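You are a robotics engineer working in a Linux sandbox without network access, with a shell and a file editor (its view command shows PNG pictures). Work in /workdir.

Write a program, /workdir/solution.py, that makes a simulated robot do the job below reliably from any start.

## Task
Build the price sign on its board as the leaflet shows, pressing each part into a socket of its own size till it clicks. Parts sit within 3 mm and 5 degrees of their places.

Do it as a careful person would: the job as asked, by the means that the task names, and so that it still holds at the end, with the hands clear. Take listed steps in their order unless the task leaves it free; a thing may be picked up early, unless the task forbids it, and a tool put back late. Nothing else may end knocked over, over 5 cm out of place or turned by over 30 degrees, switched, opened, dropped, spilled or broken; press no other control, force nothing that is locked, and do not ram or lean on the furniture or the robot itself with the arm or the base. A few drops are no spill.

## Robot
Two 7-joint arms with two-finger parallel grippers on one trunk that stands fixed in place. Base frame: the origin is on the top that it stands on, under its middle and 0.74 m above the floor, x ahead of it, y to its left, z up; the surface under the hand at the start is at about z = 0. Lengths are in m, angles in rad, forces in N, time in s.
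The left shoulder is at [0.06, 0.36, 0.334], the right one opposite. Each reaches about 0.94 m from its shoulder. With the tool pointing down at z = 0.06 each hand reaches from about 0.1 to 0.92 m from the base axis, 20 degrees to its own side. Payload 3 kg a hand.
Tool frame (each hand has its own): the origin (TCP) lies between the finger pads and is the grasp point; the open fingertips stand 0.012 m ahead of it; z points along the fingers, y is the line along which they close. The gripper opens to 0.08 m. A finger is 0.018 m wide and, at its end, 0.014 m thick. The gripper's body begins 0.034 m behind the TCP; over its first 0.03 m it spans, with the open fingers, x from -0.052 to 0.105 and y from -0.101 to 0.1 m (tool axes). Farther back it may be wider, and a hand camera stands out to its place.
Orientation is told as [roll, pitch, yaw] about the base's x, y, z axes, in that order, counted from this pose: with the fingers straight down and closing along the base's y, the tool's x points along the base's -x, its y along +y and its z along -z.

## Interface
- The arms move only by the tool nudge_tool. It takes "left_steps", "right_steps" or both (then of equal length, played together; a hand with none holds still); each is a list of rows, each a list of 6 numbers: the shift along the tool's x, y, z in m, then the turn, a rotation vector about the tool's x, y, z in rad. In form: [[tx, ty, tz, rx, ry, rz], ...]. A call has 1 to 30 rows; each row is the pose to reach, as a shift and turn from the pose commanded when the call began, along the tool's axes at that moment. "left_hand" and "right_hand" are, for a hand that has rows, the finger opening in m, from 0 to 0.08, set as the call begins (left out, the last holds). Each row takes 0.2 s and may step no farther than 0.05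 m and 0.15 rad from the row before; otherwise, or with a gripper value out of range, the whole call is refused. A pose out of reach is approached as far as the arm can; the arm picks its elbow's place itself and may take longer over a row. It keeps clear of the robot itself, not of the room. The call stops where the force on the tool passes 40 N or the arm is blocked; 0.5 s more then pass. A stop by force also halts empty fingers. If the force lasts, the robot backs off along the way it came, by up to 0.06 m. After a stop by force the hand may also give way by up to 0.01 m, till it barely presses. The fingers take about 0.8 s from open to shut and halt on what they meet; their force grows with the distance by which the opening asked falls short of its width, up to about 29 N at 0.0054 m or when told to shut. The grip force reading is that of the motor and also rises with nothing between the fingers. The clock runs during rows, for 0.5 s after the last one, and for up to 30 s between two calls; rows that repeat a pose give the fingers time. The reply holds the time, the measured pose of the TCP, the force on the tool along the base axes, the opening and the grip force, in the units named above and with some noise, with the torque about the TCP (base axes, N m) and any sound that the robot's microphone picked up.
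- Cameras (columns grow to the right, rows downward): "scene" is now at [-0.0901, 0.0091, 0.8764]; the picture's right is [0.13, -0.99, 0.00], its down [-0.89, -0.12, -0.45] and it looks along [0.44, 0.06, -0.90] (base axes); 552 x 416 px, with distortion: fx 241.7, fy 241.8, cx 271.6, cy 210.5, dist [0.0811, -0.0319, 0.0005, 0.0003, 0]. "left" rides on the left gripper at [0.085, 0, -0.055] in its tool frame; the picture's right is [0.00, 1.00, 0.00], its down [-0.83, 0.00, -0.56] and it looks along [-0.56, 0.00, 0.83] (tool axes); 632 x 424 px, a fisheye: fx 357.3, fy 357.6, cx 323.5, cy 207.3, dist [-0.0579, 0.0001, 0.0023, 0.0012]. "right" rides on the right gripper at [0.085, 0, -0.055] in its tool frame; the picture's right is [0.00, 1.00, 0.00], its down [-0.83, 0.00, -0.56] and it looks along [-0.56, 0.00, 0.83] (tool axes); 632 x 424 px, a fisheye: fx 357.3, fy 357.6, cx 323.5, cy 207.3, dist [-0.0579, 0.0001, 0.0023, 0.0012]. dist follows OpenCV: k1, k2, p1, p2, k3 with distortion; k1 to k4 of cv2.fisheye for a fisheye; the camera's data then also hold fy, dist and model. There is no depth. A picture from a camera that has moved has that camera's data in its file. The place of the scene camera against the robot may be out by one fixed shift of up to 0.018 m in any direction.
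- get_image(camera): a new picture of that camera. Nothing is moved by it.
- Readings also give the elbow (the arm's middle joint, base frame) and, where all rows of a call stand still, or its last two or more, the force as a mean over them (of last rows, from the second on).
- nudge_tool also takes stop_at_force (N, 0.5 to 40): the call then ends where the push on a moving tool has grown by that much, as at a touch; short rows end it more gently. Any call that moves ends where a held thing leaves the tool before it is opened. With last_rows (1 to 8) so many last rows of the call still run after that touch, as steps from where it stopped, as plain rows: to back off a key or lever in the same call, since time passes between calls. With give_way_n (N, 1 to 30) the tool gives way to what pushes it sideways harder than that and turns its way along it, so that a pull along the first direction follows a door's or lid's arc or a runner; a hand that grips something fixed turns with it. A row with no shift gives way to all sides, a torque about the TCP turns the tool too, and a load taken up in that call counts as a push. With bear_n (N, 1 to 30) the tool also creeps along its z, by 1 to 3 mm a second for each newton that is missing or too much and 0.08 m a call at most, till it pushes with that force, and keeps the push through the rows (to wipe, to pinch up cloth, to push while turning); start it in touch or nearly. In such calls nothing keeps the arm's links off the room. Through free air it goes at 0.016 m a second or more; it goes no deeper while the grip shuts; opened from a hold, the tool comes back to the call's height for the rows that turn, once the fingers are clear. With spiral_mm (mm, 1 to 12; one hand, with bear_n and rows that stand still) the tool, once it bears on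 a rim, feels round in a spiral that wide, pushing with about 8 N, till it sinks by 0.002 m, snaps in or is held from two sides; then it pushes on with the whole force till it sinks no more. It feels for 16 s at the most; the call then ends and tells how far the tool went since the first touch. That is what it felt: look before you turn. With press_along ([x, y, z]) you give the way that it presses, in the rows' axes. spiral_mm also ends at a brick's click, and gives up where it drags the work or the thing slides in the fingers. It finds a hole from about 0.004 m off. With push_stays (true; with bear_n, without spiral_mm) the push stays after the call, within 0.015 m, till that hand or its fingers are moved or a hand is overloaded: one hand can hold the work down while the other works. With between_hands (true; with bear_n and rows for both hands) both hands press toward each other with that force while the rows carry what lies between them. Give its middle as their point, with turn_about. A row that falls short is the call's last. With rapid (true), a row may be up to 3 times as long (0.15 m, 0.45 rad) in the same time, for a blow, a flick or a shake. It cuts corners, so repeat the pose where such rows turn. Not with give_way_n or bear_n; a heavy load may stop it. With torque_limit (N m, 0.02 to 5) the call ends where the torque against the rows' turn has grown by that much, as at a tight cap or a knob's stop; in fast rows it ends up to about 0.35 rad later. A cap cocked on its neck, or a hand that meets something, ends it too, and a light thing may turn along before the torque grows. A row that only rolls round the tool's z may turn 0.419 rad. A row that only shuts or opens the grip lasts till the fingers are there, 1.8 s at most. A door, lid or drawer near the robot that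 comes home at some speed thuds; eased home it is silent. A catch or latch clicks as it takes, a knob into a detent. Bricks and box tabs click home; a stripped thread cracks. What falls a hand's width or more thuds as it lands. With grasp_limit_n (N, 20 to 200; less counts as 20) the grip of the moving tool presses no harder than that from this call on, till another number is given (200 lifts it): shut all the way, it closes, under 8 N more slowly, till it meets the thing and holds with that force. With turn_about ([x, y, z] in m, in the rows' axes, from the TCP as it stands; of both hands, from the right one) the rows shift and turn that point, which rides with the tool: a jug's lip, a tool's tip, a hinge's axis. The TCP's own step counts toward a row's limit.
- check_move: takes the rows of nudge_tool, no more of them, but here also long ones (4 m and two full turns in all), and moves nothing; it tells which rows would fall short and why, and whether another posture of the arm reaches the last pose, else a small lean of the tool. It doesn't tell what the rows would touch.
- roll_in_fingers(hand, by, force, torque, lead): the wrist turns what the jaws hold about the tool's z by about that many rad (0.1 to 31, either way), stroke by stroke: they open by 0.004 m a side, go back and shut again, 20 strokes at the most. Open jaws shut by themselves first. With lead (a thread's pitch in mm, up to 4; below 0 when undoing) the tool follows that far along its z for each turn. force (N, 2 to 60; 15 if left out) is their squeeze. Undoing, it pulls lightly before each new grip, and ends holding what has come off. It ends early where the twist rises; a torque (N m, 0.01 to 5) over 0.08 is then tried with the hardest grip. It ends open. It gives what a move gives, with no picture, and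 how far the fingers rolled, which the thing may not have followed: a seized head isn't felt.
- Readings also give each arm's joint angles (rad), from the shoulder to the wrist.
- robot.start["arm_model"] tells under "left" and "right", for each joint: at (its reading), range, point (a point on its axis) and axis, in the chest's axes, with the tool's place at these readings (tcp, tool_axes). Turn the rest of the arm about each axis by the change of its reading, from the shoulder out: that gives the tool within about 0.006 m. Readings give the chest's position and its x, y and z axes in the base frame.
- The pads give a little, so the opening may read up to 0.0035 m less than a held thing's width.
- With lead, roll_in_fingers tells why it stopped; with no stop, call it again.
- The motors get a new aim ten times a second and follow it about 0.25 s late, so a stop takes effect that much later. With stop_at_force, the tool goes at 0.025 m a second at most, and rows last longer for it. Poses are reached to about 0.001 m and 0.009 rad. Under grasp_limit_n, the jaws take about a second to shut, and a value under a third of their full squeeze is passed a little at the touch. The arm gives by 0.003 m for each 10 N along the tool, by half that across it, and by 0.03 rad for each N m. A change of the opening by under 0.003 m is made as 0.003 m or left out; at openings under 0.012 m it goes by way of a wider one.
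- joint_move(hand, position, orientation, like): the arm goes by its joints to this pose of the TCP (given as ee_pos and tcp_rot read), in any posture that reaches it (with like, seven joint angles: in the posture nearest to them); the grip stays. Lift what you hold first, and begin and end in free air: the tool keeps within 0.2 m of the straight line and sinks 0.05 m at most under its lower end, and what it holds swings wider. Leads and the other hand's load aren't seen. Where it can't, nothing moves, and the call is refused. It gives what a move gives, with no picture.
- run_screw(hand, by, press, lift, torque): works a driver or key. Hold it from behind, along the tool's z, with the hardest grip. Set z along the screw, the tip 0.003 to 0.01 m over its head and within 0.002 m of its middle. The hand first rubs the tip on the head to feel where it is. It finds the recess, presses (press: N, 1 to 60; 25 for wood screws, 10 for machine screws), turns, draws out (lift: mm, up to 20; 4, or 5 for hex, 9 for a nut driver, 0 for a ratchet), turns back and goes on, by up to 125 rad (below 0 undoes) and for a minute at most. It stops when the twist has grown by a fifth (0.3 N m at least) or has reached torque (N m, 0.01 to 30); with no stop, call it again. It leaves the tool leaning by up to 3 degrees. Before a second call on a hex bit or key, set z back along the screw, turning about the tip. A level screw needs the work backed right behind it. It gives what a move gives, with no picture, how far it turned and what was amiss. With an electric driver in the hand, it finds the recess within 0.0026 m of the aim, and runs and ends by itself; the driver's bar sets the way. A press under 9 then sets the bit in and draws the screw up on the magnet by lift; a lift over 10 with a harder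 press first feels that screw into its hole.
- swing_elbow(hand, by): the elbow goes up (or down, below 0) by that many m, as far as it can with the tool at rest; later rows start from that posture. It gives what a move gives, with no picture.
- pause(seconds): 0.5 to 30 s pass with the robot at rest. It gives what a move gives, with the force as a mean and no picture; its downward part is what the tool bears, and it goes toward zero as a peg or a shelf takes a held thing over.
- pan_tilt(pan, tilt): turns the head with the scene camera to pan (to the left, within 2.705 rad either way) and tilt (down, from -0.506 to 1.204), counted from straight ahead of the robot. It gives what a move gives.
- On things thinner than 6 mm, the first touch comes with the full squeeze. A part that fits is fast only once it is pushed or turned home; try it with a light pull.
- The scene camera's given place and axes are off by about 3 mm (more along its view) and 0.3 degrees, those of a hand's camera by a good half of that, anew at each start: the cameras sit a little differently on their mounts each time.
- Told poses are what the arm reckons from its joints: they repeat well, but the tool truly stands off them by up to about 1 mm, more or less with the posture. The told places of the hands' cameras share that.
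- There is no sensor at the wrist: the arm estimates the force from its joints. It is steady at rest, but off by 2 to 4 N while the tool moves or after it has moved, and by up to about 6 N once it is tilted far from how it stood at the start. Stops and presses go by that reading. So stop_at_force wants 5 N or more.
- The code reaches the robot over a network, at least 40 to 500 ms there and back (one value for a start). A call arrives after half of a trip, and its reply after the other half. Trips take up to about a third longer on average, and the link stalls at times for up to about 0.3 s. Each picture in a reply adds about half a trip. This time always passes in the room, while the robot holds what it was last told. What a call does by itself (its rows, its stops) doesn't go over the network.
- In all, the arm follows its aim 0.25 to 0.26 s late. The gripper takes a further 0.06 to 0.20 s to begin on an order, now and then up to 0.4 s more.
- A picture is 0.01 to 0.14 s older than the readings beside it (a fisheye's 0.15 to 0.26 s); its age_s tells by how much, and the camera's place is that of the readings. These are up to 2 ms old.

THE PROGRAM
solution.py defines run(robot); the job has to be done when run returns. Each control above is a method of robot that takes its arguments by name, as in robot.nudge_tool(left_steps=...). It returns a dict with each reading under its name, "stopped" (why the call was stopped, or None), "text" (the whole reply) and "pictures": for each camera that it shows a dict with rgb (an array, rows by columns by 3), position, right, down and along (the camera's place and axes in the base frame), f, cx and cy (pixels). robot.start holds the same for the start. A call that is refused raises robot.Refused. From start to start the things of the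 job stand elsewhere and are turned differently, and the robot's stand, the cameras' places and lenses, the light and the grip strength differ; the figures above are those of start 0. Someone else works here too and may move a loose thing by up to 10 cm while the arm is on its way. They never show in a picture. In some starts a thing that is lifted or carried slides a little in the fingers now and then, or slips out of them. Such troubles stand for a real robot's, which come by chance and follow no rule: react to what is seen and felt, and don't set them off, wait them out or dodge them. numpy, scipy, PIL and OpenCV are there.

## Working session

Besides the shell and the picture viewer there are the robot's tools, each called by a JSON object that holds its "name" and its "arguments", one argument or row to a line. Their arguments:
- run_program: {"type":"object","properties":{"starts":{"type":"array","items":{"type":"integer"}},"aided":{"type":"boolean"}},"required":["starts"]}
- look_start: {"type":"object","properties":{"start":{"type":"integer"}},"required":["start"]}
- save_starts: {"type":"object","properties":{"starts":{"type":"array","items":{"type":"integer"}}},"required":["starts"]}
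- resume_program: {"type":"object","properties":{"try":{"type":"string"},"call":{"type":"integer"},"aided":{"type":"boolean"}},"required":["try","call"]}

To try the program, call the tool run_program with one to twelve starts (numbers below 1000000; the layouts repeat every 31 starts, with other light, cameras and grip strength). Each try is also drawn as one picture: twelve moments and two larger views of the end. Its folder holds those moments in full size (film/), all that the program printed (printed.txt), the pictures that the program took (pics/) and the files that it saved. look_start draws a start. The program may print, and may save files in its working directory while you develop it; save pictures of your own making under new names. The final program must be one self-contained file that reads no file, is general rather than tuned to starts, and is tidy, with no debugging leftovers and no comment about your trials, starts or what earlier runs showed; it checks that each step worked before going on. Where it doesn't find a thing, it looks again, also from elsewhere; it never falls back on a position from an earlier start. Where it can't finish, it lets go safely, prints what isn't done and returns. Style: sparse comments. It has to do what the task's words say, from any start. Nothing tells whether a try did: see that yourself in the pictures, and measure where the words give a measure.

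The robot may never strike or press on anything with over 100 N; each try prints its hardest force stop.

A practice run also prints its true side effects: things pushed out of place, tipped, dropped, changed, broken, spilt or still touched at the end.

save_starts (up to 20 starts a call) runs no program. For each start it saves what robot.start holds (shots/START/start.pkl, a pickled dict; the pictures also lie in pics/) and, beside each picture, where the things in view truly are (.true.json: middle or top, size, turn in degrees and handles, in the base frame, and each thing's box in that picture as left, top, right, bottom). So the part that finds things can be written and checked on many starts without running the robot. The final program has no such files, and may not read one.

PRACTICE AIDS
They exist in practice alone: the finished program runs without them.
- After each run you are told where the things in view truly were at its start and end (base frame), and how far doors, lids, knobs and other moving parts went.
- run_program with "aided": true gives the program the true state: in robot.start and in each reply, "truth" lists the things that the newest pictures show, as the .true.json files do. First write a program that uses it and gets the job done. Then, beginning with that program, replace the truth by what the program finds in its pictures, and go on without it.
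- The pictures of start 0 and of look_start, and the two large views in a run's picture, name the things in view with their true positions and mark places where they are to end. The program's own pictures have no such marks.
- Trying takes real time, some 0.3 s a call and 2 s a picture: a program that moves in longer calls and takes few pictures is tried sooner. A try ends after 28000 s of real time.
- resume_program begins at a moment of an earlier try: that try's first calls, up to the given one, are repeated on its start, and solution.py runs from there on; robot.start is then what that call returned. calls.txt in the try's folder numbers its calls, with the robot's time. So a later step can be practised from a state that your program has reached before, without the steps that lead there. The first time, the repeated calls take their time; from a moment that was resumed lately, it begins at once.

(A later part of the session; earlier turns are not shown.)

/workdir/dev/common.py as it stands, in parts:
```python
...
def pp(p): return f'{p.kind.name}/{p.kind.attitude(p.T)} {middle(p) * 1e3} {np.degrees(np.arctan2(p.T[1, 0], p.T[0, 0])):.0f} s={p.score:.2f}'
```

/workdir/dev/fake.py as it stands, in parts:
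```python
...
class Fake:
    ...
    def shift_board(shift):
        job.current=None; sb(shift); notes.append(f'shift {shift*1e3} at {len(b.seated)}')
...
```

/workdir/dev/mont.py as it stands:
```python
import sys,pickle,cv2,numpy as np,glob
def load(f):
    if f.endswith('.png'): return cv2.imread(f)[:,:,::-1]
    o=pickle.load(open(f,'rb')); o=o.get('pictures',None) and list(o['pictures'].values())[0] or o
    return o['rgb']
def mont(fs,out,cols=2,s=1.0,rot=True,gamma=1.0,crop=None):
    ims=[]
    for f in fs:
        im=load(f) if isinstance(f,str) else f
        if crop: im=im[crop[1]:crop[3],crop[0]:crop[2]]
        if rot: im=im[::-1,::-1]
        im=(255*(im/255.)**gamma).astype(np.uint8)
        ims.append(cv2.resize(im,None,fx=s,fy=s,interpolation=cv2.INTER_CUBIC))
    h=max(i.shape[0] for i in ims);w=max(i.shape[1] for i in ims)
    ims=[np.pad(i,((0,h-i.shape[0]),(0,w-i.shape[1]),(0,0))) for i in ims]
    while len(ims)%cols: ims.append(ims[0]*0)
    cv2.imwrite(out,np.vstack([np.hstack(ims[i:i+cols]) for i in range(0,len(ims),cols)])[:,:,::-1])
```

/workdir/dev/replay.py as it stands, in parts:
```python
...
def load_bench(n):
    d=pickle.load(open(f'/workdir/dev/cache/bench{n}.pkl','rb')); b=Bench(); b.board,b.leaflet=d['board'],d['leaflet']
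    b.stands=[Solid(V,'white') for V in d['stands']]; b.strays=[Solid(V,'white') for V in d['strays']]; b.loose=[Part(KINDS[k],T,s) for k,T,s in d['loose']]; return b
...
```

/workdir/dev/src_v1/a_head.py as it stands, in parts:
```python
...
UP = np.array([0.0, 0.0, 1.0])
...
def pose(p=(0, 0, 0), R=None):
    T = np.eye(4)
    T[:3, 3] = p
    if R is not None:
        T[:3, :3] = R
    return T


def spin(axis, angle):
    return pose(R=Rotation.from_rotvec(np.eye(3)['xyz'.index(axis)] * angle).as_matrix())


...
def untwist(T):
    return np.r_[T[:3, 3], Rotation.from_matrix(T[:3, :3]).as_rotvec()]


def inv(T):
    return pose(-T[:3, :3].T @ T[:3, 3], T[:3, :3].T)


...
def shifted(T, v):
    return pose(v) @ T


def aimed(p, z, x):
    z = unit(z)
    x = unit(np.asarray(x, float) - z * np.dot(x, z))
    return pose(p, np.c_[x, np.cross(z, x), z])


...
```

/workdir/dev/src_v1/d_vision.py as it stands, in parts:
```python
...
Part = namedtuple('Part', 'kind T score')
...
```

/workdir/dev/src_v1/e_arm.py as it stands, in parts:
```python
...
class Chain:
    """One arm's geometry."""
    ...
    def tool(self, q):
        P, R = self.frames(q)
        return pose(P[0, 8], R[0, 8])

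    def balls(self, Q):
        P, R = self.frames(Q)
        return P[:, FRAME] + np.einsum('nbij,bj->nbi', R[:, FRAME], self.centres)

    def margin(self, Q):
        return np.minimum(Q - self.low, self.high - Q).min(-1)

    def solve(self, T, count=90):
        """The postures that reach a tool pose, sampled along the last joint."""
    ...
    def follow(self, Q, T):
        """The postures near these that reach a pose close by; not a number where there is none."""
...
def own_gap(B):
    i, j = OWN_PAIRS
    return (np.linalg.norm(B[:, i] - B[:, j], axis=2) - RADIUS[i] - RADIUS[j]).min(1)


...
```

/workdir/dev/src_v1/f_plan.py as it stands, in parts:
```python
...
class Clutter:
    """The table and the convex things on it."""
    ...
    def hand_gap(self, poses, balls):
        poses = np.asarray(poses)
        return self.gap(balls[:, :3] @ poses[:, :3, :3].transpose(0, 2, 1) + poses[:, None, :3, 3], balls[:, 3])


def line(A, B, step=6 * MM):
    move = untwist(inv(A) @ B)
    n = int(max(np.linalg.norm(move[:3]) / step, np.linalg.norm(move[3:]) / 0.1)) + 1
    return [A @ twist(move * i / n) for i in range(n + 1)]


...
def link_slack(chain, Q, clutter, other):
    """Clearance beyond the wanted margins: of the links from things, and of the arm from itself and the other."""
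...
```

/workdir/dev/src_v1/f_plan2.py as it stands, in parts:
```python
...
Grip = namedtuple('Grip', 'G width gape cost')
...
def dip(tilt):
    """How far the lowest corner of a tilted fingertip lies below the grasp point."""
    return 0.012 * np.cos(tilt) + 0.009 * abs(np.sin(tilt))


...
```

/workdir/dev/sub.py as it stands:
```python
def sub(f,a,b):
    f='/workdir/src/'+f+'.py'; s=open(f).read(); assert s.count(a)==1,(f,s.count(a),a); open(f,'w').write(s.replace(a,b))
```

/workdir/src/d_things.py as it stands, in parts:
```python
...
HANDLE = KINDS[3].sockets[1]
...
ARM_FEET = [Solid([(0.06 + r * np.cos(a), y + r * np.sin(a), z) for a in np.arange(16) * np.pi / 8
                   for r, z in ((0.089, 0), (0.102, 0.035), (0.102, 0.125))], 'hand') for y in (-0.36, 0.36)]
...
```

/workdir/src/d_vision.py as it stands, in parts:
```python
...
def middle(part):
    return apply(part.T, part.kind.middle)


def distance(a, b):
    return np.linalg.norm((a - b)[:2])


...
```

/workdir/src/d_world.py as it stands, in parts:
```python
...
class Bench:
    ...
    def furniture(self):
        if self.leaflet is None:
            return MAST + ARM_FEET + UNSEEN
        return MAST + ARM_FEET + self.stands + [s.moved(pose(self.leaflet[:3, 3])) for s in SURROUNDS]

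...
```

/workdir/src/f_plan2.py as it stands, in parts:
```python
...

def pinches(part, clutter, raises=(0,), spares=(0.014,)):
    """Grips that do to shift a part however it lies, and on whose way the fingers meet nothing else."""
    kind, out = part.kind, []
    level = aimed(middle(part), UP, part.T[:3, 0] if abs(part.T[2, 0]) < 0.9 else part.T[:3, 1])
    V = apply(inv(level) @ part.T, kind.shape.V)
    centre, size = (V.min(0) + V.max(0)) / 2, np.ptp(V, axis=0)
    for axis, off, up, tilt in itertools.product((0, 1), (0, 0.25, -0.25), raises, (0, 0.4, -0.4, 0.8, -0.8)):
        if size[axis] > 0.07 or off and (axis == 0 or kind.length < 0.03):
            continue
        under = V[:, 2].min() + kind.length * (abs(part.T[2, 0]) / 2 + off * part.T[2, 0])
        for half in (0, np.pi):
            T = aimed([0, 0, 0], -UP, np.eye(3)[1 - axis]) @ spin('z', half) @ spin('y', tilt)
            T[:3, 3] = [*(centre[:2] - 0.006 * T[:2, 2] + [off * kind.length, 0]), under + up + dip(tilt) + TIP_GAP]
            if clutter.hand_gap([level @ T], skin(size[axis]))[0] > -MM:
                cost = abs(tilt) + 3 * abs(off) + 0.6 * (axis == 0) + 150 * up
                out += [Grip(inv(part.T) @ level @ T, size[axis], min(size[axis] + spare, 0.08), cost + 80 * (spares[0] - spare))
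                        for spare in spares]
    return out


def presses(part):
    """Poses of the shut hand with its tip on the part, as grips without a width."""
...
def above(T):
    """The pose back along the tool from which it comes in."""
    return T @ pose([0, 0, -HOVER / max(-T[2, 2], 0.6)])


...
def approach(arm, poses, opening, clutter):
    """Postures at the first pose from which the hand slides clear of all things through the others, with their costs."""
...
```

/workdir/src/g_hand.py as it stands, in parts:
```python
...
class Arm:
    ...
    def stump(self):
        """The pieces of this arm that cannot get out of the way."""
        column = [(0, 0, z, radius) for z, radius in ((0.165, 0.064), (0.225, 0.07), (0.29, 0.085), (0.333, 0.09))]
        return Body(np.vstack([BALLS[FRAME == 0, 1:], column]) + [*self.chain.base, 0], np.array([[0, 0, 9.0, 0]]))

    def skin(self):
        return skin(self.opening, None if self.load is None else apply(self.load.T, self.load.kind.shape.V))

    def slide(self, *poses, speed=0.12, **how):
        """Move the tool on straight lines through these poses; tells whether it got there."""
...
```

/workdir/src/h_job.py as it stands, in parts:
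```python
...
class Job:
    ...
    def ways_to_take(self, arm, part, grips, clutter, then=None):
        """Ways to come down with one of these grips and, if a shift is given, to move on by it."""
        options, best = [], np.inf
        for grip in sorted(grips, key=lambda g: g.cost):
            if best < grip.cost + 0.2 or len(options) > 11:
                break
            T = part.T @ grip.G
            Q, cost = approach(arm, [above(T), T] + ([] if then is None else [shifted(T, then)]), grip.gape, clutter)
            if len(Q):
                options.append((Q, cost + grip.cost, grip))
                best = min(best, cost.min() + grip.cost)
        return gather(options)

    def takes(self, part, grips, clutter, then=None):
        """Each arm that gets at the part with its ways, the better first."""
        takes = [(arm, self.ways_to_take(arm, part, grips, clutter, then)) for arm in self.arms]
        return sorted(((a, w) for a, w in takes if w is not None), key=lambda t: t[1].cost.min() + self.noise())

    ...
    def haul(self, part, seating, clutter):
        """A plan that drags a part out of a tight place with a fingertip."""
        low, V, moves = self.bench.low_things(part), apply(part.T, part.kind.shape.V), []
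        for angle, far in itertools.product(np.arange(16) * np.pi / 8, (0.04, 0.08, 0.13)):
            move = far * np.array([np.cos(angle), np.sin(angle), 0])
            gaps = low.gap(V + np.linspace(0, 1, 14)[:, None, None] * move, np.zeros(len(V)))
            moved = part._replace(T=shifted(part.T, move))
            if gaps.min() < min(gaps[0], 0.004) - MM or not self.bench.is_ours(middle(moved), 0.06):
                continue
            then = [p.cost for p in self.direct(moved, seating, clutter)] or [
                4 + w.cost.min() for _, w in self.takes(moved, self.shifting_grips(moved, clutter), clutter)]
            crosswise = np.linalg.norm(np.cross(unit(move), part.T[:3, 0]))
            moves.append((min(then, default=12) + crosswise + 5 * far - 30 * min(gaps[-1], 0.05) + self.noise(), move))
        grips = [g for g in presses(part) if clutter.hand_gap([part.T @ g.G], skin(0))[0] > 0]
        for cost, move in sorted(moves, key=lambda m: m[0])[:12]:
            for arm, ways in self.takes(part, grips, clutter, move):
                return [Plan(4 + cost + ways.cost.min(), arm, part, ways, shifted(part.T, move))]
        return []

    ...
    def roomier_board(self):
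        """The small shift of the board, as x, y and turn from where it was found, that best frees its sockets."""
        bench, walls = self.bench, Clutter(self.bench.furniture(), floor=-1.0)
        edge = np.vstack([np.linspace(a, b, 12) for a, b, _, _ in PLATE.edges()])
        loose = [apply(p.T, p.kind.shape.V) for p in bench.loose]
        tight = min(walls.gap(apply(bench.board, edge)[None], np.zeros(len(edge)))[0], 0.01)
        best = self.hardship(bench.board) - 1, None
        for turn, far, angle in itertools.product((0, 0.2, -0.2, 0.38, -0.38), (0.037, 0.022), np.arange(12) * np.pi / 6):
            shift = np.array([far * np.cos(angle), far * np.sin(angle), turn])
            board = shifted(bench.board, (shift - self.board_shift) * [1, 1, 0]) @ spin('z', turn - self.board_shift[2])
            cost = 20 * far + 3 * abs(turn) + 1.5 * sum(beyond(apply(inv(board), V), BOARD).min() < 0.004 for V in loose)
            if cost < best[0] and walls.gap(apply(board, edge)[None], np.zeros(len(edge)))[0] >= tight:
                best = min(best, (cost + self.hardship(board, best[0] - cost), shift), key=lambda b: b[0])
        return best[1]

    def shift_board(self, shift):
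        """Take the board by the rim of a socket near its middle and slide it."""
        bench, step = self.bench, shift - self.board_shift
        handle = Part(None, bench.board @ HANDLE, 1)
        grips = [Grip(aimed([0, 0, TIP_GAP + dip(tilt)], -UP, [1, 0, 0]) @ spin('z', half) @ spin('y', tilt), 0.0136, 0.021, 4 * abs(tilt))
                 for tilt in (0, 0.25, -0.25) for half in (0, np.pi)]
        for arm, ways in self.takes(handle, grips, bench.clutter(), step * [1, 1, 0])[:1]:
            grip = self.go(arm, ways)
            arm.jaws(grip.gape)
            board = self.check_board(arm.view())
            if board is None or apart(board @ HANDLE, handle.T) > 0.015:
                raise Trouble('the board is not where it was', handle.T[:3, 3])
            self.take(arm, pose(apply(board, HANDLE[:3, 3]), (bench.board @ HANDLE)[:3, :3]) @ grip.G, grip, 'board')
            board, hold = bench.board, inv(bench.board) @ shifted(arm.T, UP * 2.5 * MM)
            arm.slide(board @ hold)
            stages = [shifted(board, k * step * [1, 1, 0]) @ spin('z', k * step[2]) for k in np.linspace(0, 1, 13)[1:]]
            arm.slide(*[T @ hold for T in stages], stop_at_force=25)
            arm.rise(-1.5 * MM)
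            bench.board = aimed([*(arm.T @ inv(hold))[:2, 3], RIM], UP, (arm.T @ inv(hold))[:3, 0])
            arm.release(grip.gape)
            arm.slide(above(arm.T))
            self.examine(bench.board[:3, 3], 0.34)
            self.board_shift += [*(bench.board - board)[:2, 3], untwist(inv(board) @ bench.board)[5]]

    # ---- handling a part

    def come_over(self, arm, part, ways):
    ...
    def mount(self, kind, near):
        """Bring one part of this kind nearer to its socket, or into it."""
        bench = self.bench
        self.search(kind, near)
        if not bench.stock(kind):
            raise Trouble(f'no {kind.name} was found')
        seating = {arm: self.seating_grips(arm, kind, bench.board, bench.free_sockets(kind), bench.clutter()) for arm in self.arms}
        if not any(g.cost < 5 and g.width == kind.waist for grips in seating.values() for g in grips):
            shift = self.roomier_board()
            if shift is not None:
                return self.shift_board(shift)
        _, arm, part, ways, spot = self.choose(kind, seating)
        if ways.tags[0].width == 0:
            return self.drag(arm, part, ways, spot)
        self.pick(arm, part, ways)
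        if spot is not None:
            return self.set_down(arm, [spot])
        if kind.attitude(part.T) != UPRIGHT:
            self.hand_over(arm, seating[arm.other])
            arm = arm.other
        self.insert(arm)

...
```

```bash
cd /workdir/dev; export OMP_NUM_THREADS=1; cat > e1.py <<'E'
from sub import sub
sub('h_job','''        """Ways to come down with one of these grips and, if a shift is given, to move on by it."""''','''        """Ways to come down with one of these grips and, if a move is given, to go on by it."""''')
sub('h_job','''([] if then is None else [shifted(T, then)])''','''([] if then is None else [then @ T])''')
sub('h_job','''self.takes(part, grips, clutter, move):''','''self.takes(part, grips, clutter, pose(move)):''')
sub('h_job','''        """Take the board by the rim of a socket near its middle and slide it."""
        bench, step = self.bench, shift - self.board_shift
        handle = Part(None, bench.board @ HANDLE, 1)
        grips = [Grip(aimed([0, 0, TIP_GAP + dip(tilt)], -UP, [1, 0, 0]) @ spin('z', half) @ spin('y', tilt), 0.0136, 0.021, 4 * abs(tilt))
                 for tilt in (0, 0.25, -0.25) for half in (0, np.pi)]
        for arm, ways in self.takes(handle, grips, bench.clutter(), step * [1, 1, 0])[:1]:
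''','''        """Take the board by the rim of a socket near its middle and slide it; tells whether a hand got at it."""
        bench, step = self.bench, shift - self.board_shift
        handle, clutter = Part(None, bench.board @ HANDLE, 1), bench.clutter()
        grips = [g for g in rim_grips() if clutter.hand_gap([handle.T @ g.G], skin(g.gape))[0] > 0]
        for arm, ways in self.takes(handle, grips, Clutter(bench.furniture()), nudged(bench.board, step) @ inv(bench.board)):
''')
sub('h_job','''            stages = [shifted(board, k * step * [1, 1, 0]) @ spin('z', k * step[2]) for k in np.linspace(0, 1, 13)[1:]]
            arm.slide(*[T @ hold for T in stages], stop_at_force=25)
''','''            arm.slide(*[nudged(board, k * step) @ hold for k in np.linspace(0, 1, 13)[1:]], stop_at_force=25)
''')
sub('h_job','''untwist(inv(board) @ bench.board)[5]]
''','''untwist(inv(board) @ bench.board)[5]]
            return True
        return False
''')
sub('h_job','''            board = shifted(bench.board, (shift - self.board_shift) * [1, 1, 0]) @ spin('z', turn - self.board_shift[2])
''','''            board = nudged(bench.board, shift - self.board_shift)
''')
sub('h_job','''            if shift is not None:
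                return self.shift_board(shift)
''','''            if shift is not None and self.shift_board(shift):
                return
''')
sub('f_plan2','''def pinches(''','''def rim_grips():
    return [Grip(aimed([0, 0, TIP_GAP + dip(tilt)], -UP, [1, 0, 0]) @ spin('z', half) @ spin('y', tilt), 0.0136, 0.021, 4 * abs(tilt))
            for tilt in (0, 0.25, -0.25) for half in (0, np.pi)]


def pinches(''')
E
python3 e1.py; cat ../src/a_head.py; sed -i 's/job.current=None; sb(shift); notes.append(f.shift {shift\*1e3} at {len(b.seated)}.)/job.current=None; r=sb(shift); notes.append(f"shift {shift*1e3} at {len(b.seated)} {r}"); return r/' fake.py; grep -n "def shift_board" -A1 fake.py
```

```text
"""Build the price sign: find the parts, turn them upright from hand to hand, press them home."""
import copy
import itertools
from collections import namedtuple

import cv2
import numpy as np
from scipy import ndimage
from scipy.spatial import ConvexHull
from scipy.spatial.distance import cdist
from scipy.spatial.transform import Rotation

MM = 0.001
UP = np.array([0.0, 0.0, 1.0])
DOWN = np.diag([-1.0, 1.0, -1.0])


def unit(v):
    v = np.asarray(v, float)
    return v / (np.linalg.norm(v, axis=-1, keepdims=True) + 1e-12)


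def pose(p=(0, 0, 0), R=None):
    T = np.eye(4)
    T[:3, 3] = p
    if R is not None:
        T[:3, :3] = R
    return T


def spin(axis, angle):
    return pose(R=Rotation.from_rotvec(np.eye(3)['xyz'.index(axis)] * angle).as_matrix())


def twist(v):
    return pose(v[:3], Rotation.from_rotvec(v[3:]).as_matrix())


def untwist(T):
    return np.r_[T[:3, 3], Rotation.from_matrix(T[:3, :3]).as_rotvec()]


def inv(T):
    return pose(-T[:3, :3].T @ T[:3, 3], T[:3, :3].T)


def apply(T, P):
    return np.asarray(P) @ T[:3, :3].T + T[:3, 3]


def shifted(T, v):
    return pose(v) @ T


def aimed(p, z, x):
    z = unit(z)
    x = unit(np.asarray(x, float) - z * np.dot(x, z))
    return pose(p, np.c_[x, np.cross(z, x), z])


def turned(A, B):
    return np.arccos(np.clip(((A[:3, :3] * B[:3, :3]).sum() - 1) / 2, -1, 1))


def apart(A, B):
    return np.linalg.norm(A[:3, 3] - B[:3, 3])


51:    def shift_board(shift):
52-        job.current=None; r=sb(shift); notes.append(f"shift {shift*1e3} at {len(b.seated)} {r}"); return r
```

```bash
cd /workdir/dev; export OMP_NUM_THREADS=1; cat > e1.py <<'E'
from sub import sub
sub('a_head','''def aimed(''','''def nudged(T, step):
    """A level pose moved by x, y and a turn on the spot."""
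    return shifted(T, [step[0], step[1], 0]) @ spin('z', step[2])


def aimed(''')
E
python3 e1.py; (python3 replay.py $(seq 0 2 30) > r0.txt &  python3 replay.py $(seq 1 2 30) > r1.txt; wait); sort -n r0.txt r1.txt | cut -c1-220
```

```text
0 9s 3434112 strays 7 visor/0(367,283)0.95 blue d/1(200,-123)0.80 visor/0(415,-336)0.95 
1 12s 3434112 strays 6 visor/0(373,-311)0.92 visor/0(489,37)0.81 blue d/1(455,-421)0.78 
2 8s 3434112 strays 12 visor/0(154,505)0.90 blue d/1(461,19)0.72 visor/0(334,-202)0.91 BAD long green bar[0.188, -0.217]
3 9s 3434112 strays 3 visor/0(134,29)0.94 visor/0(458,-190)0.91 blue d/1(215,-331)0.74 
4 9s 3434112 strays 4 yellow/0(265,337)0.53 visor/0(349,337)0.89 blue d/1(360,-168)0.73 visor/0(256,-301)0.95 BAD long red bar[0.366, 0.215]
5 12s 3434112 strays 4 visor/0(421,409)0.83 yellow/0(340,226)0.59 visor/0(480,-149)0.88 blue d/1(539,-320)0.72 
6 11s 3434112 strays 3 yellow/0(178,291)0.55 visor/0(289,235)0.91 visor/0(77,-178)0.87 blue d/1(385,-257)0.67 BAD long red bar[0.451, 0.2]
7 11s 3434112 strays 6 visor/0(374,63)0.94 visor/0(481,-259)0.91 blue d/1(444,-401)0.69 
8 8s 3434112 strays 6 blue d/1(476,24)0.75 visor/0(430,261)0.86 visor/0(167,-16)0.93 
9 9s 3434112 strays 4 visor/0(417,268)0.90 blue d/1(123,-161)0.61 visor/0(266,-156)0.92 
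10 8s 3434112 strays 6 visor/0(416,372)0.94 blue d/1(170,-164)0.68 visor/0(71,-84)0.81 
11 8s 3434112 strays 5 visor/0(459,626)0.93 blue d/1(311,233)0.67 yellow/0(230,569)0.54 visor/0(156,21)0.94 
12 8s 3434112 strays 9 visor/0(570,943)0.92 visor/0(289,341)0.94 blue d/1(288,267)0.68 
13 7s 3434112 strays 5 visor/0(433,180)0.84 blue d/1(470,-279)0.87 visor/0(548,-243)0.92 
14 8s 3434112 strays 6 visor/0(214,406)0.84 visor/0(257,-238)0.94 yellow/0(451,-22)0.52 blue d/1(400,-180)0.72 BAD short red bar[0.108, 0.222] short red bar[0.214, 0.177] long red bar[0.378, 0.322]
15 8s 3434112 strays 3 visor/0(204,485)0.91 visor/0(477,231)0.89 blue d/1(250,-219)0.72 
16 8s 3434112 strays 6 yellow/0(430,424)0.56 visor/0(479,181)0.92 visor/0(260,328)0.89 blue d/1(133,-117)0.76 BAD long red bar[0.47, 0.321] long green bar[0.225, -0.043]
17 9s 3434112 strays 8 blue d/1(440,-161)0.69 visor/0(470,98)0.82 visor/0(489,-62)0.91 BAD long red bar[0.46, 0.318]
18 7s 3434112 strays 3 visor/0(429,417)0.85 visor/0(416,-78)0.91 blue d/1(555,-143)0.81 
19 8s 3434112 strays 4 visor/0(462,490)0.89 yellow/0(423,408)0.60 visor/0(466,-16)0.95 blue d/1(366,-126)0.70 BAD short green bar[0.173, -0.177] short green bar[0.524, -0.247] long green bar[0.473, -0.183]
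20 8s 3434112 strays 5 visor/0(447,270)0.90 blue d/1(102,-186)0.71 visor/0(395,-200)0.92 
21 8s 3434112 strays 6 visor/0(387,230)0.89 visor/0(455,-171)0.91 blue d/1(272,-230)0.62 BAD short red bar[0.174, 0.269] short green bar[0.387, -0.404] long green bar[0.517, -0.229]
22 8s 3434112 strays 4 blue d/1(503,187)0.73 visor/0(325,512)0.94 visor/0(185,202)0.88 
23 7s 3434112 strays 5 visor/0(476,225)0.94 blue d/1(128,5)0.67 visor/0(481,-176)0.84 BAD long red bar[0.41, 0.409] yellow dot[0.375, 0.286]
24 8s 3434112 strays 4 yellow/0(133,189)0.57 visor/0(343,220)0.92 visor/0(449,-282)0.93 blue d/1(287,-411)0.60 
25 9s 3434112 strays 8 visor/0(389,435)0.91 blue d/1(374,-144)0.71 visor/0(460,-70)0.94 
26 8s 3434112 strays 8 visor/0(384,207)0.93 blue d/1(262,-197)0.57 visor/0(340,-203)0.90 
27 8s 3434112 strays 5 visor/0(416,357)0.89 visor/0(448,-216)0.82 blue d/1(327,-337)0.77 BAD long green bar[0.438, 0.108]
28 9s 3434112 strays 5 yellow/0(455,464)0.55 visor/0(310,482)0.89 visor/0(483,166)0.82 blue d/1(179,-42)0.64 BAD short green bar[0.274, -0.054]
29 8s 3434112 strays 6 yellow/0(248,424)0.56 visor/0(167,142)0.87 visor/0(387,-200)0.92 blue d/1(434,-285)0.73 BAD long red bar[0.488, 0.073] long green bar[0.487, -0.225]
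30 9s 3434112 strays 4 visor/0(205,367)0.92 visor/0(318,-73)0.90 blue d/1(468,-340)0.73 BAD long red bar[0.322, 0.284]
```

```bash
cd /workdir/dev; export OMP_NUM_THREADS=1; grep -n "def nudged" ../src/a_head.py; (timeout 560 python3 fake.py 26 0 14 9 > f0.txt 2>&1 &  timeout 560 python3 fake.py 11 20 7 5 > f1.txt 2>&1; wait); cat f0.txt f1.txt | cut -c1-400
```

```text
55:def nudged(T, step):
26 37s moves 189 short 0 max 5.8 {'detour': 7, 'shift [ 32.04 -18.5    0.  ] at 5 True': 1}  
0 28s moves 160 short 0 max 4.4 {'detour': 3, 'shift [37.  0.  0.] at 6 True': 1}  
14 34s moves 176 short 0 max 4.9 {'detour': 4, 'shift [22.  0.  0.] at 15 True': 1}  
9 46s moves 187 short 0 max 4.4 {'detour': 4, 'shift [  19.05  -11.   -200.  ] at 6 True': 1}  
11 34s moves 189 short 0 max 9.5 {'detour': 7, 'drag short red [172. 312.]': 1, 'shift [37.  0.  0.] at 9 True': 1}  
20 39s moves 161 short 0 max 4.1 {'detour': 2}  
7 53s moves 146 short 0 max 4.9 {'detour': 3, 'no hand gets at the long green bar': 12, 'drag visor [374.  63.]': 1} LEFT ['long green bar/0 [ 138.33 -440.08    6.  ] -155 s=0.81']
5 53s moves 160 short 0 max 4.2 {'detour': 4, 'no hand gets at the short green bar': 12, 'drag visor [ 480. -149.]': 1} LEFT ['short green bar/0 [ 145.24 -434.78    6.  ] -147 s=0.79']
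```

```bash
cd /workdir/dev; export OMP_NUM_THREADS=1; cat ../src/e_arm.py; cat > t11.py <<'E'
from fake import *
for n,at in ((5,(0.145,-0.435)),(7,(0.138,-0.44))):
    start=pickle.load(open(f'/workdir/shots/{n}/start.pkl','rb')); robot=Fake(start); job=Job(robot); b=job.bench=load_bench(n)
    part=min(b.loose,key=lambda p:distance(middle(p),np.array([*at,0]))); print(pp(part), part.T[:3,2])
    cl=b.clutter(part)
    gs=presses(part); gaps=np.array([cl.hand_gap([part.T@g.G],skin(0))[0] for g in gs])
    for i in np.argsort(-gaps)[:8]:
        g=gs[i]; T=part.T@g.G
        out=[]
        for a in job.arms:
            Q=a.chain.solve(T); Q=Q[a.chain.margin(Q)>0.06] if len(Q) else Q
            out.append((len(Q), len(Q) and round(1e3*own_gap(a.chain.balls(Q)).max(),1), len(Q) and round(1e3*link_slack(a.chain,Q,cl,a.other.stump()).max(),1), len(approach(a,[above(T),T],0,cl)[0])))
        print(round(gaps[i]*1e3,1), round(g.cost,2), 'r',round(1e3*np.hypot(T[0,3]-0.06,T[1,3]+0.36)), T[:3,2], T[:3,0], out)
E
python3 t11.py
```

```text
# ---------------------------------------------------------------- kinematics

DH = ((0, 0.333, 0), (0, 0, -1), (0, 0.316, 1), (0.0825, 0, 1), (-0.0825, 0.384, -1), (0, 0, 1), (0.088, 0, 1))
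TOOL = 0.207
# Balls that cover the right arm (the left is its mirror image), as (frame, x, y, z, radius); frame 0 is the base, 8 the tool.
BALLS = np.array([
    (0, 0, 0, 0.03, 0.08), (0, 0, 0, 0.1, 0.072), (0, -0.08, 0, 0.03, 0.1),
    (1, 0, 0, -0.17, 0.064), (1, 0, -0.015, -0.11, 0.064), (1, 0, -0.05, -0.05, 0.06), (1, 0, -0.075, 0, 0.062),
    (2, 0, 0, 0, 0.064), (2, 0, 0, 0.075, 0.062), (2, 0, -0.06, 0.045, 0.06), (2, 0, -0.12, 0.01, 0.063),
    (2, 0, -0.18, 0, 0.062), (3, 0, 0, -0.08, 0.06), (3, 0.04, 0.03, -0.04, 0.056), (3, 0.0825, 0.06, 0, 0.058),
    (4, 0, 0, 0, 0.058), (4, 0, 0, 0.06, 0.058), (4, -0.04, 0.04, 0.03, 0.056), (4, -0.0825, 0.09, 0, 0.062),
    (5, 0, 0, -0.23, 0.062), (5, 0, 0.04, -0.18, 0.054), (5, 0, 0.075, -0.125, 0.04), (5, 0, 0.085, -0.07, 0.04),
    (5, 0, 0.075, 0, 0.06), (6, 0, 0, 0, 0.056), (6, 0.088, 0.035, 0, 0.054), (6, 0.088, -0.015, 0, 0.054),
    (7, 0, 0, 0.075, 0.052), (7, 0, 0.055, 0.082, 0.04),
    *[(8, 0, y, -0.066, 0.042) for y in (-0.072, -0.036, 0, 0.036, 0.072)],
    (8, -0.036, 0, -0.05, 0.026), (8, 0.055, 0, -0.075, 0.02), (8, 0.087, 0, -0.056, 0.027),
    (8, 0, -0.045, -0.02, 0.026), (8, 0, 0.045, -0.02, 0.026), (8, 0, -0.04, 0, 0.02), (8, 0, 0.04, 0, 0.02),
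    (8, 0, 0, 0, 0.022)])
FRAME, RADIUS = BALLS[:, 0].astype(int), BALLS[:, 4]
IN_HAND = FRAME == 8
OWN_PAIRS = np.array([(i, j) for i, j in itertools.combinations(range(len(BALLS)), 2)
                      if FRAME[i] <= 2 and FRAME[j] >= 5 and BALLS[j, 3] > -0.15 and BALLS[i, 2] > -0.15
                      or FRAME[i] in (3, 4, 5) and FRAME[j] == 8 and BALLS[i, 2:4].tolist() != [0.075, 0]]).T


def joint_turn(i, q):
    c, s, k = np.cos(q), np.sin(q), DH[i][2]
    R = np.zeros(np.shape(q) + (3, 3))
    R[..., 0, 0], R[..., 0, 1] = c, -s
    if k == 0:
        R[..., 1, 0], R[..., 1, 1], R[..., 2, 2] = s, c, 1
    else:
        R[..., 2, 0], R[..., 2, 1], R[..., 1, 2] = k * s, k * c, -k
    return R


class Chain:
    """One arm's geometry."""

    def __init__(self, side):
        self.side, self.sign = side, 1 if side == 'left' else -1
        self.base = np.array([0.06, 0.36 * self.sign, 0.001])
        self.low = np.array([-2.862, -1.727, -2.862, -3.036, -2.862, 0.018, -2.862 + self.sign * np.pi / 4])
        self.high = np.array([2.862, 1.727, 2.862, -0.105, 2.862, 3.717, 2.862 + self.sign * np.pi / 4])
        mirror = np.where(np.isin(FRAME, (2, 4, 6))[:, None], [1, 1, -self.sign], [1, -self.sign, 1])
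        self.centres = BALLS[:, 1:4] * mirror

    def convert(self, q):
        """From told joint angles to the model's, and back."""
        s = -self.sign
        return np.asarray(q) * [s, 1, s, -1, s, -1, s] + [0, 0, 0, 0, 0, np.pi, 0]

    def frames(self, Q):
        Q = np.atleast_2d(Q)
        P, R = [np.tile(self.base, (len(Q), 1))], [np.tile(np.eye(3), (len(Q), 1, 1))]
        for i, (a, d, _) in enumerate(DH):
            R.append(R[-1] @ joint_turn(i, Q[:, i]))
            P.append(P[-1] + a * R[-2][:, :, 0] + d * R[-1][:, :, 2])
        return np.stack(P + [P[-1] + TOOL * R[-1][:, :, 2]], 1), np.stack(R + [R[-1] * [-1, -1, 1]], 1)

    def tool(self, q):
        P, R = self.frames(q)
        return pose(P[0, 8], R[0, 8])

    def balls(self, Q):
        P, R = self.frames(Q)
        return P[:, FRAME] + np.einsum('nbij,bj->nbi', R[:, FRAME], self.centres)

    def margin(self, Q):
        return np.minimum(Q - self.low, self.high - Q).min(-1)

    def solve(self, T, count=90):
        """The postures that reach a tool pose, sampled along the last joint."""
        q7 = np.linspace(self.low[6], self.high[6], count)
        R6 = (T[:3, :3] * [-1, -1, 1]) @ joint_turn(6, q7).transpose(0, 2, 1)
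        v = self.base + [0, 0, 0.333] - (T[:3, 3] - TOOL * T[:3, 2] - 0.088 * R6[:, :, 0])
        a, b, bend = np.hypot(0.316, 0.0825), np.hypot(0.384, 0.0825), np.arctan2(0.0825, [0.316, 0.384]).sum()
        v6, out = np.einsum('nji,nj->ni', R6, v), []
        with np.errstate(invalid='ignore', divide='ignore'):
            q4 = np.arccos((a * a + b * b - (v * v).sum(1)) / (2 * a * b)) - np.pi - bend
            wx = 0.0825 - 0.0825 * np.cos(q4) - 0.316 * np.sin(q4)
            wz = -0.384 + 0.0825 * np.sin(q4) - 0.316 * np.cos(q4)
            s5 = np.arcsin(v6[:, 2] / wx)
            for q5 in (s5, np.where(s5 > 0, np.pi, -np.pi) - s5):
                q6 = (np.arctan2(wz, wx * np.cos(q5)) - np.arctan2(v6[:, 1], v6[:, 0]) + 1) % (2 * np.pi) - 1
                R = R6 @ (joint_turn(3, q4) @ joint_turn(4, q5) @ joint_turn(5, q6)).transpose(0, 2, 1)
                out += [np.c_[np.arctan2(s * R[:, 1, 2], s * R[:, 0, 2]), s * np.arccos(np.clip(R[:, 2, 2], -1, 1)),
                              np.arctan2(s * R[:, 2, 1], -s * R[:, 2, 0]), q4, q5, q6, q7] for s in (1, -1)]
        Q = np.vstack(out)
        return Q[self.margin(Q) > 0]

    def follow(self, Q, T):
        """The postures near these that reach a pose close by; not a number where there is none."""
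        for _ in range(5):
            P, R = self.frames(Q)
            axes = R[:, 1:8, :, 2]
            J = np.concatenate([np.cross(axes, P[:, 8:] - P[:, 1:8]), axes], 2)
            miss = np.c_[T[:3, 3] - P[:, 8], np.cross(R[:, 8], T[:3, :3], axis=-2).sum(2) / 2]
            Q = Q + (J @ np.linalg.solve(J.transpose(0, 2, 1) @ J + 1e-4 * np.eye(6), miss[..., None]))[..., 0]
        return np.where(abs(miss).max(1, keepdims=True) < MM, Q, np.nan)


def own_gap(B):
    i, j = OWN_PAIRS
    return (np.linalg.norm(B[:, i] - B[:, j], axis=2) - RADIUS[i] - RADIUS[j]).min(1)


def gaps_between(P, radius, balls):
    """For each set of balls in P, the least gap to these others, given as rows of x, y, z, radius."""
    d = (cdist(P.reshape(-1, 3), balls[:, :3]) - balls[:, 3]).min(1)
    return (d.reshape(P.shape[:2]) - radius).min(1)
short green bar/0 [ 145.24 -434.78    6.  ] -147 s=0.79 [-0.55  0.83 -0.  ]
-3.7 2.3 r 122 [-0.7   0.41 -0.58] [-0.5   0.29  0.81] [(0, 0, 0, 0), (55, np.float64(20.2), np.float64(2.2), 0)]
-4.7 2.3 r 122 [-0.58  0.58 -0.58] [-0.41  0.41  0.81] [(0, 0, 0, 0), (54, np.float64(20.2), np.float64(2.2), 0)]
-5.5 2.3 r 122 [-0.79  0.21 -0.58] [-0.56  0.15  0.81] [(0, 0, 0, 0), (55, np.float64(14.7), np.float64(-3.3), 0)]
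-6.1 2.3 r 122 [-0.41  0.7  -0.58] [-0.29  0.5   0.81] [(0, 0, 0, 0), (56, np.float64(12.1), np.float64(-5.9), 0)]
-6.5 2.3 r 121 [-0.81  0.   -0.58] [-0.58  0.    0.81] [(0, 0, 0, 0), (56, np.float64(4.2), np.float64(-13.8), 0)]
-6.6 2.3 r 121 [-0.21  0.79 -0.58] [-0.15  0.56  0.81] [(0, 0, 0, 0), (51, np.float64(1.7), np.float64(-16.3), 0)]
-6.9 1.25 r 119 [-0.7   0.41 -0.58] [-0.5   0.29  0.81] [(0, 0, 0, 0), (55, np.float64(17.0), np.float64(-1.0), 0)]
-7.3 2.3 r 121 [-0.79 -0.21 -0.58] [-0.56 -0.15  0.81] [(0, 0, 0, 0), (57, np.float64(-5.8), np.float64(-23.8), 0)]
long green bar/0 [ 138.33 -440.08    6.  ] -155 s=0.81 [-0.43  0.9  -0.  ]
-3.4 2.3 r 123 [-0.7   0.41 -0.58] [-0.5   0.29  0.81] [(0, 0, 0, 0), (53, np.float64(20.8), np.float64(2.8), 0)]
-4.4 2.3 r 123 [-0.58  0.58 -0.58] [-0.41  0.41  0.81] [(0, 0, 0, 0), (54, np.float64(20.8), np.float64(2.8), 0)]
-5.3 2.3 r 122 [-0.79  0.21 -0.58] [-0.56  0.15  0.81] [(0, 0, 0, 0), (56, np.float64(13.0), np.float64(-5.0), 0)]
-5.9 2.3 r 122 [-0.41  0.7  -0.58] [-0.29  0.5   0.81] [(0, 0, 0, 0), (54, np.float64(14.9), np.float64(-3.1), 0)]
-6.3 2.3 r 122 [-0.81 -0.   -0.58] [-0.58 -0.    0.81] [(0, 0, 0, 0), (58, np.float64(2.6), np.float64(-15.4), 0)]
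-6.4 2.3 r 122 [-0.21  0.79 -0.58] [-0.15  0.56  0.81] [(0, 0, 0, 0), (54, np.float64(4.4), np.float64(-13.6), 0)]
-6.4 1.25 r 120 [-0.7   0.41 -0.58] [-0.5   0.29  0.81] [(0, 0, 0, 0), (55, np.float64(17.7), np.float64(-0.3), 0)]
-7.4 1.25 r 120 [-0.58  0.58 -0.58] [-0.41  0.41  0.81] [(0, 0, 0, 0), (54, np.float64(17.7), np.float64(-0.3), 0)]
```

```bash
cd /workdir/dev; export OMP_NUM_THREADS=1; cat probe8.py; ls ../runs | tail -5; cat ../runs/021*/printed.txt | cut -c1-250 | head -40
```

```text
import re
def run(robot):
    global ROBOT
    ROBOT = robot = Logged(robot)
    job = Job(robot); arm = job.arms[1]; out = []
    for a in job.arms: a.rise(0.38 - a.T[2, 3])
    arm.jaws(0.02)
    air = job.bench.airspace()
    def tool(phi, r, z, tilt, yaw, half):
        # tilt leans the hand away from the base; half = 0 puts the camera toward the base
        return pose(arm.chain.base * [1, 1, 0]) @ spin('z', phi) @ pose([r, 0, z]) @ spin('z', yaw) @ spin('y', tilt) @ pose(R=DOWN) @ spin('z', half)
    for phi in (-0.7, 0.2, 1.1):
        for half, tilts in ((0, (0.8, 0.95, 0.6, 0.3)), (np.pi, (0.55, 0.3, 0.0))):
            T = tool(phi, 0.27, 0.24, tilts[0], 0, half)
            Q, cost = postures(arm.chain, [T], air, arm.other.stump())
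            try: job.go(arm, gather([(Q, cost, None)]))
            except Exception as e:
                print('no', phi, half, e); continue
            for tilt, yaw, z in itertools.product(tilts, (0, 0.5, -0.5, 1.0), (0.017, 0.028)):
                if z > 0.02 and yaw: continue
                rs = np.arange(0.2, 0.075, -0.005)
                poses = [tool(phi, 0.27, z + 0.05, tilt, yaw, half), tool(phi, 0.23, z, tilt, yaw, half)] + [tool(phi, r, z, tilt, yaw, half) for r in rs]
                text = robot.check_move(right_steps=[untwist(inv(arm.T) @ P).tolist() for P in poses])['text']
                m = re.search(r'\(row (\d+): ([^;]*); short by ([\d.]+)', text)
                out.append(dict(q=arm.q, poses=poses, phi=phi, half=half, tilt=tilt, yaw=yaw, z=z, row=m and int(m[1]), why=m and m[2], short=m and float(m[3]), text=text))
    pickle.dump(out, open('probe.pkl', 'wb'))
020_start26
020_start27
020_start29
020_start30
021_start11
no -0.7 0 'NoneType' object has no attribute 'cost'
no 0.2 0 'NoneType' object has no attribute 'cost'
```

```bash
cd /workdir/dev; export OMP_NUM_THREADS=1; cat > t12.py <<'E'
from common import *
out=pickle.load(open('/workdir/runs/021_start11/probe.pkl','rb'))
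cl=Clutter(ARM_FEET,floor=-1); ch=Chain('right')
for o in out:
    if o['row'] is None: print(o['phi'],o['half'],o['tilt'],o['yaw'],o['z'],'ok all'); continue
    T=o['poses'][o['row']-2]; q=o['q'][None]
    for P in [S for A,B in zip([ch.tool(o['q'])]+o['poses'],o['poses'][:o['row']-1]) for S in line(A,B,0.02)]: q=ch.follow(q,P)
    print(o['phi'],round(o['half'],1),o['tilt'],o['yaw'],o['z'],'last ok r',round(1e3*np.hypot(T[0,3]-.06,T[1,3]+.36)),o['why'][:40],o['short'],'mygap',round(1e3*cl.hand_gap([T],skin(0.02))[0],1),'own',np.round(1e3*own_gap(ch.balls(q)),1))
E
python3 t12.py
```

```text
-0.7 3.1 0.55 0 0.017 last ok r 140 joint 4, 7 at its end (1 is at the shoul 0.006 mygap 10.5 own [-25.4]
-0.7 3.1 0.55 0 0.028 last ok r 145 joint 4, 7 at its end (1 is at the shoul 0.006 mygap 15.5 own [-29.7]
-0.7 3.1 0.55 0.5 0.017 last ok r 150 the arm would meet the robot's body 0.006 mygap 19.7 own [-23.3]
-0.7 3.1 0.55 -0.5 0.017 last ok r 130 joint 4, 7 at its end (1 is at the shoul 0.004 mygap 0.3 own [-35.8]
-0.7 3.1 0.55 1.0 0.017 last ok r 160 the arm would meet the robot's body 0.004 mygap -7.4 own [-30.7]
-0.7 3.1 0.3 0 0.017 last ok r 195 joint 4, 7 at its end (1 is at the shoul 0.007 mygap 51.3 own [-21.5]
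-0.7 3.1 0.3 0 0.028 last ok r 200 joint 4, 7 at its end (1 is at the shoul 0.007 mygap 56.3 own [-26.9]
-0.7 3.1 0.3 0.5 0.017 last ok r 190 the arm would meet the robot's body 0.003 mygap 46.6 own [-31.6]
-0.7 3.1 0.3 -0.5 0.017 last ok r 175 joint 4, 7 at its end (1 is at the shoul 0.005 mygap 33.6 own [-41.3]
-0.7 3.1 0.3 1.0 0.017 last ok r 175 joint 4 at its end (1 is at the shoulder 0.008 mygap -6.3 own [-55.6]
-0.7 3.1 0.0 0 0.017 last ok r 80 the arm would meet the robot's body 0.019 mygap -69.0 own [106.4]
-0.7 3.1 0.0 0 0.028 last ok r 80 the arm would meet the robot's body 0.018 mygap -67.0 own [106.4]
-0.7 3.1 0.0 0.5 0.017 last ok r 80 the arm would meet the robot's body 0.022 mygap -69.0 own [106.4]
-0.7 3.1 0.0 -0.5 0.017 last ok r 270 joint 1, 7 at its end (1 is at the shoul 0.034 mygap 104.3 own [-31.8]
-0.7 3.1 0.0 1.0 0.017 last ok r 80 the arm would meet the robot's body 0.019 mygap -78.0 own [106.4]
0.2 3.1 0.55 0 0.017 last ok r 140 joint 4, 7 at its end (1 is at the shoul 0.007 mygap 12.0 own [-25.6]
0.2 3.1 0.55 0 0.028 last ok r 145 joint 4, 7 at its end (1 is at the shoul 0.007 mygap 17.0 own [-28.1]
0.2 3.1 0.55 0.5 0.017 last ok r 150 the arm would meet the robot's body 0.006 mygap 20.7 own [-26.4]
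0.2 3.1 0.55 -0.5 0.017 last ok r 130 joint 4, 7 at its end (1 is at the shoul 0.005 mygap 0.7 own [-32.6]
0.2 3.1 0.55 1.0 0.017 last ok r 165 the arm would meet the robot's body 0.004 mygap -4.4 own [-30.8]
0.2 3.1 0.3 0 0.017 last ok r 200 joint 4, 7 at its end (1 is at the shoul 0.004 mygap 58.1 own [-20.3]
0.2 3.1 0.3 0 0.028 last ok r 230 joint 4, 7 at its end (1 is at the shoul 0.004 mygap 88.1 own [-5.7]
0.2 3.1 0.3 0.5 0.017 last ok r 185 the arm would meet the robot's body 0.007 mygap 43.5 own [-33.7]
0.2 3.1 0.3 -0.5 0.017 last ok r 175 joint 4, 7 at its end (1 is at the shoul 0.006 mygap 33.5 own [-33.4]
0.2 3.1 0.3 1.0 0.017 last ok r 175 joint 4 at its end (1 is at the shoulder 0.006 mygap -6.4 own [-42.1]
0.2 3.1 0.0 0 0.017 last ok r 80 the arm would meet the robot's body 0.022 mygap -69.0 own [117.1]
0.2 3.1 0.0 0 0.028 last ok r 80 the arm would meet the robot's body 0.02 mygap -67.0 own [117.1]
0.2 3.1 0.0 0.5 0.017 last ok r 80 the arm would meet the robot's body 0.02 mygap -69.0 own [117.1]
0.2 3.1 0.0 -0.5 0.017 last ok r 270 joint 3, 7 at its end (1 is at the shoul 0.034 mygap 103.8 own [-20.8]
0.2 3.1 0.0 1.0 0.017 last ok r 80 the arm would meet the robot's body 0.021 mygap -78.0 own [117.1]
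1.1 0 0.8 0 0.017 last ok r 135 the arm would meet the robot's body 0.006 mygap -6.6 own [16.9]
1.1 0 0.8 0 0.028 last ok r 135 the arm would meet the robot's body 0.006 mygap -6.6 own [19.]
1.1 0 0.8 0.5 0.017 last ok r 140 the arm would meet the robot's body 0.003 mygap -0.9 own [24.7]
1.1 0 0.8 -0.5 0.017 last ok r 135 the arm would meet the robot's body 0.007 mygap -7.2 own [19.8]
1.1 0 0.8 1.0 0.017 last ok r 150 the arm would meet the robot's body 0.004 mygap -5.0 own [12.8]
1.1 0 0.95 0 0.017 last ok r 120 the arm would meet the robot's body 0.005 mygap -6.7 own [17.6]
1.1 0 0.95 0 0.028 last ok r 120 the arm would meet the robot's body 0.005 mygap -6.7 own [18.]
1.1 0 0.95 0.5 0.017 last ok r 125 the arm would meet the robot's body 0.004 mygap -3.6 own [12.4]
1.1 0 0.95 -0.5 0.017 last ok r 125 the arm would meet the robot's body 0.004 mygap -3.4 own [12.4]
1.1 0 0.95 1.0 0.017 last ok r 200 the arm would meet the robot's body 0.003 mygap 39.9 own [64.6]
1.1 0 0.6 0 0.017 last ok r 155 the arm would meet the robot's body 0.006 mygap -5.4 own [16.4]
1.1 0 0.6 0 0.028 last ok r 155 the arm would meet the robot's body 0.006 mygap -5.4 own [18.]
1.1 0 0.6 0.5 0.017 last ok r 155 the arm would meet the robot's body 0.004 mygap -1.2 own [22.8]
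1.1 0 0.6 -0.5 0.017 last ok r 155 the arm would meet the robot's body 0.004 mygap -2.3 own [22.8]
1.1 0 0.6 1.0 0.017 last ok r 160 the arm would meet the robot's body 0.003 mygap -5.3 own [10.6]
1.1 0 0.3 0 0.017 last ok r 190 the arm would meet the robot's body 0.004 mygap 2.2 own [24.5]
1.1 0 0.3 0 0.028 last ok r 190 the arm would meet the robot's body 0.004 mygap 2.2 own [24.6]
1.1 0 0.3 0.5 0.017 last ok r 180 the arm would meet the robot's body 0.005 mygap 1.4 own [9.1]
1.1 0 0.3 -0.5 0.017 last ok r 180 the arm would meet the robot's body 0.004 mygap 2.4 own [26.8]
1.1 0 0.3 1.0 0.017 last ok r 175 joint 4 at its end (1 is at the shoulder 0.006 mygap -7.9 own [-1.7]
1.1 3.1 0.55 0 0.017 last ok r 140 joint 4, 7 at its end (1 is at the shoul 0.006 mygap 10.3 own [-26.4]
1.1 3.1 0.55 0 0.028 last ok r 145 joint 4, 7 at its end (1 is at the shoul 0.007 mygap 15.3 own [-30.6]
1.1 3.1 0.55 0.5 0.017 last ok r 150 the arm would meet the robot's body 0.006 mygap 20.1 own [-24.2]
1.1 3.1 0.55 -0.5 0.017 last ok r 130 joint 4, 7 at its end (1 is at the shoul 0.005 mygap -0.3 own [-37.1]
1.1 3.1 0.55 1.0 0.017 last ok r 160 the arm would meet the robot's body 0.006 mygap -7.5 own [-29.9]
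1.1 3.1 0.3 0 0.017 last ok r 195 joint 4, 7 at its end (1 is at the shoul 0.007 mygap 51.1 own [-22.5]
1.1 3.1 0.3 0 0.028 last ok r 200 joint 4, 7 at its end (1 is at the shoul 0.007 mygap 56.1 own [-28.]
1.1 3.1 0.3 0.5 0.017 last ok r 190 the arm would meet the robot's body 0.003 mygap 47.4 own [-29.7]
1.1 3.1 0.3 -0.5 0.017 last ok r 175 joint 4, 7 at its end (1 is at the shoul 0.006 mygap 31.5 own [-39.1]
1.1 3.1 0.3 1.0 0.017 last ok r 175 joint 4 at its end (1 is at the shoulder 0.008 mygap -7.9 own [-53.9]
1.1 3.1 0.0 0 0.017 last ok r 80 the arm would meet the robot's body 0.022 mygap -69.0 own [107.2]
1.1 3.1 0.0 0 0.028 last ok r 80 the arm would meet the robot's body 0.02 mygap -67.0 own [107.2]
1.1 3.1 0.0 0.5 0.017 last ok r 80 the arm would meet the robot's body 0.019 mygap -69.0 own [107.2]
1.1 3.1 0.0 -0.5 0.017 last ok r 270 joint 3, 7 at its end (1 is at the shoul 0.032 mygap 100.5 own [-32.8]
1.1 3.1 0.0 1.0 0.017 last ok r 80 the arm would meet the robot's body 0.017 mygap -78.0 own [107.2]
```

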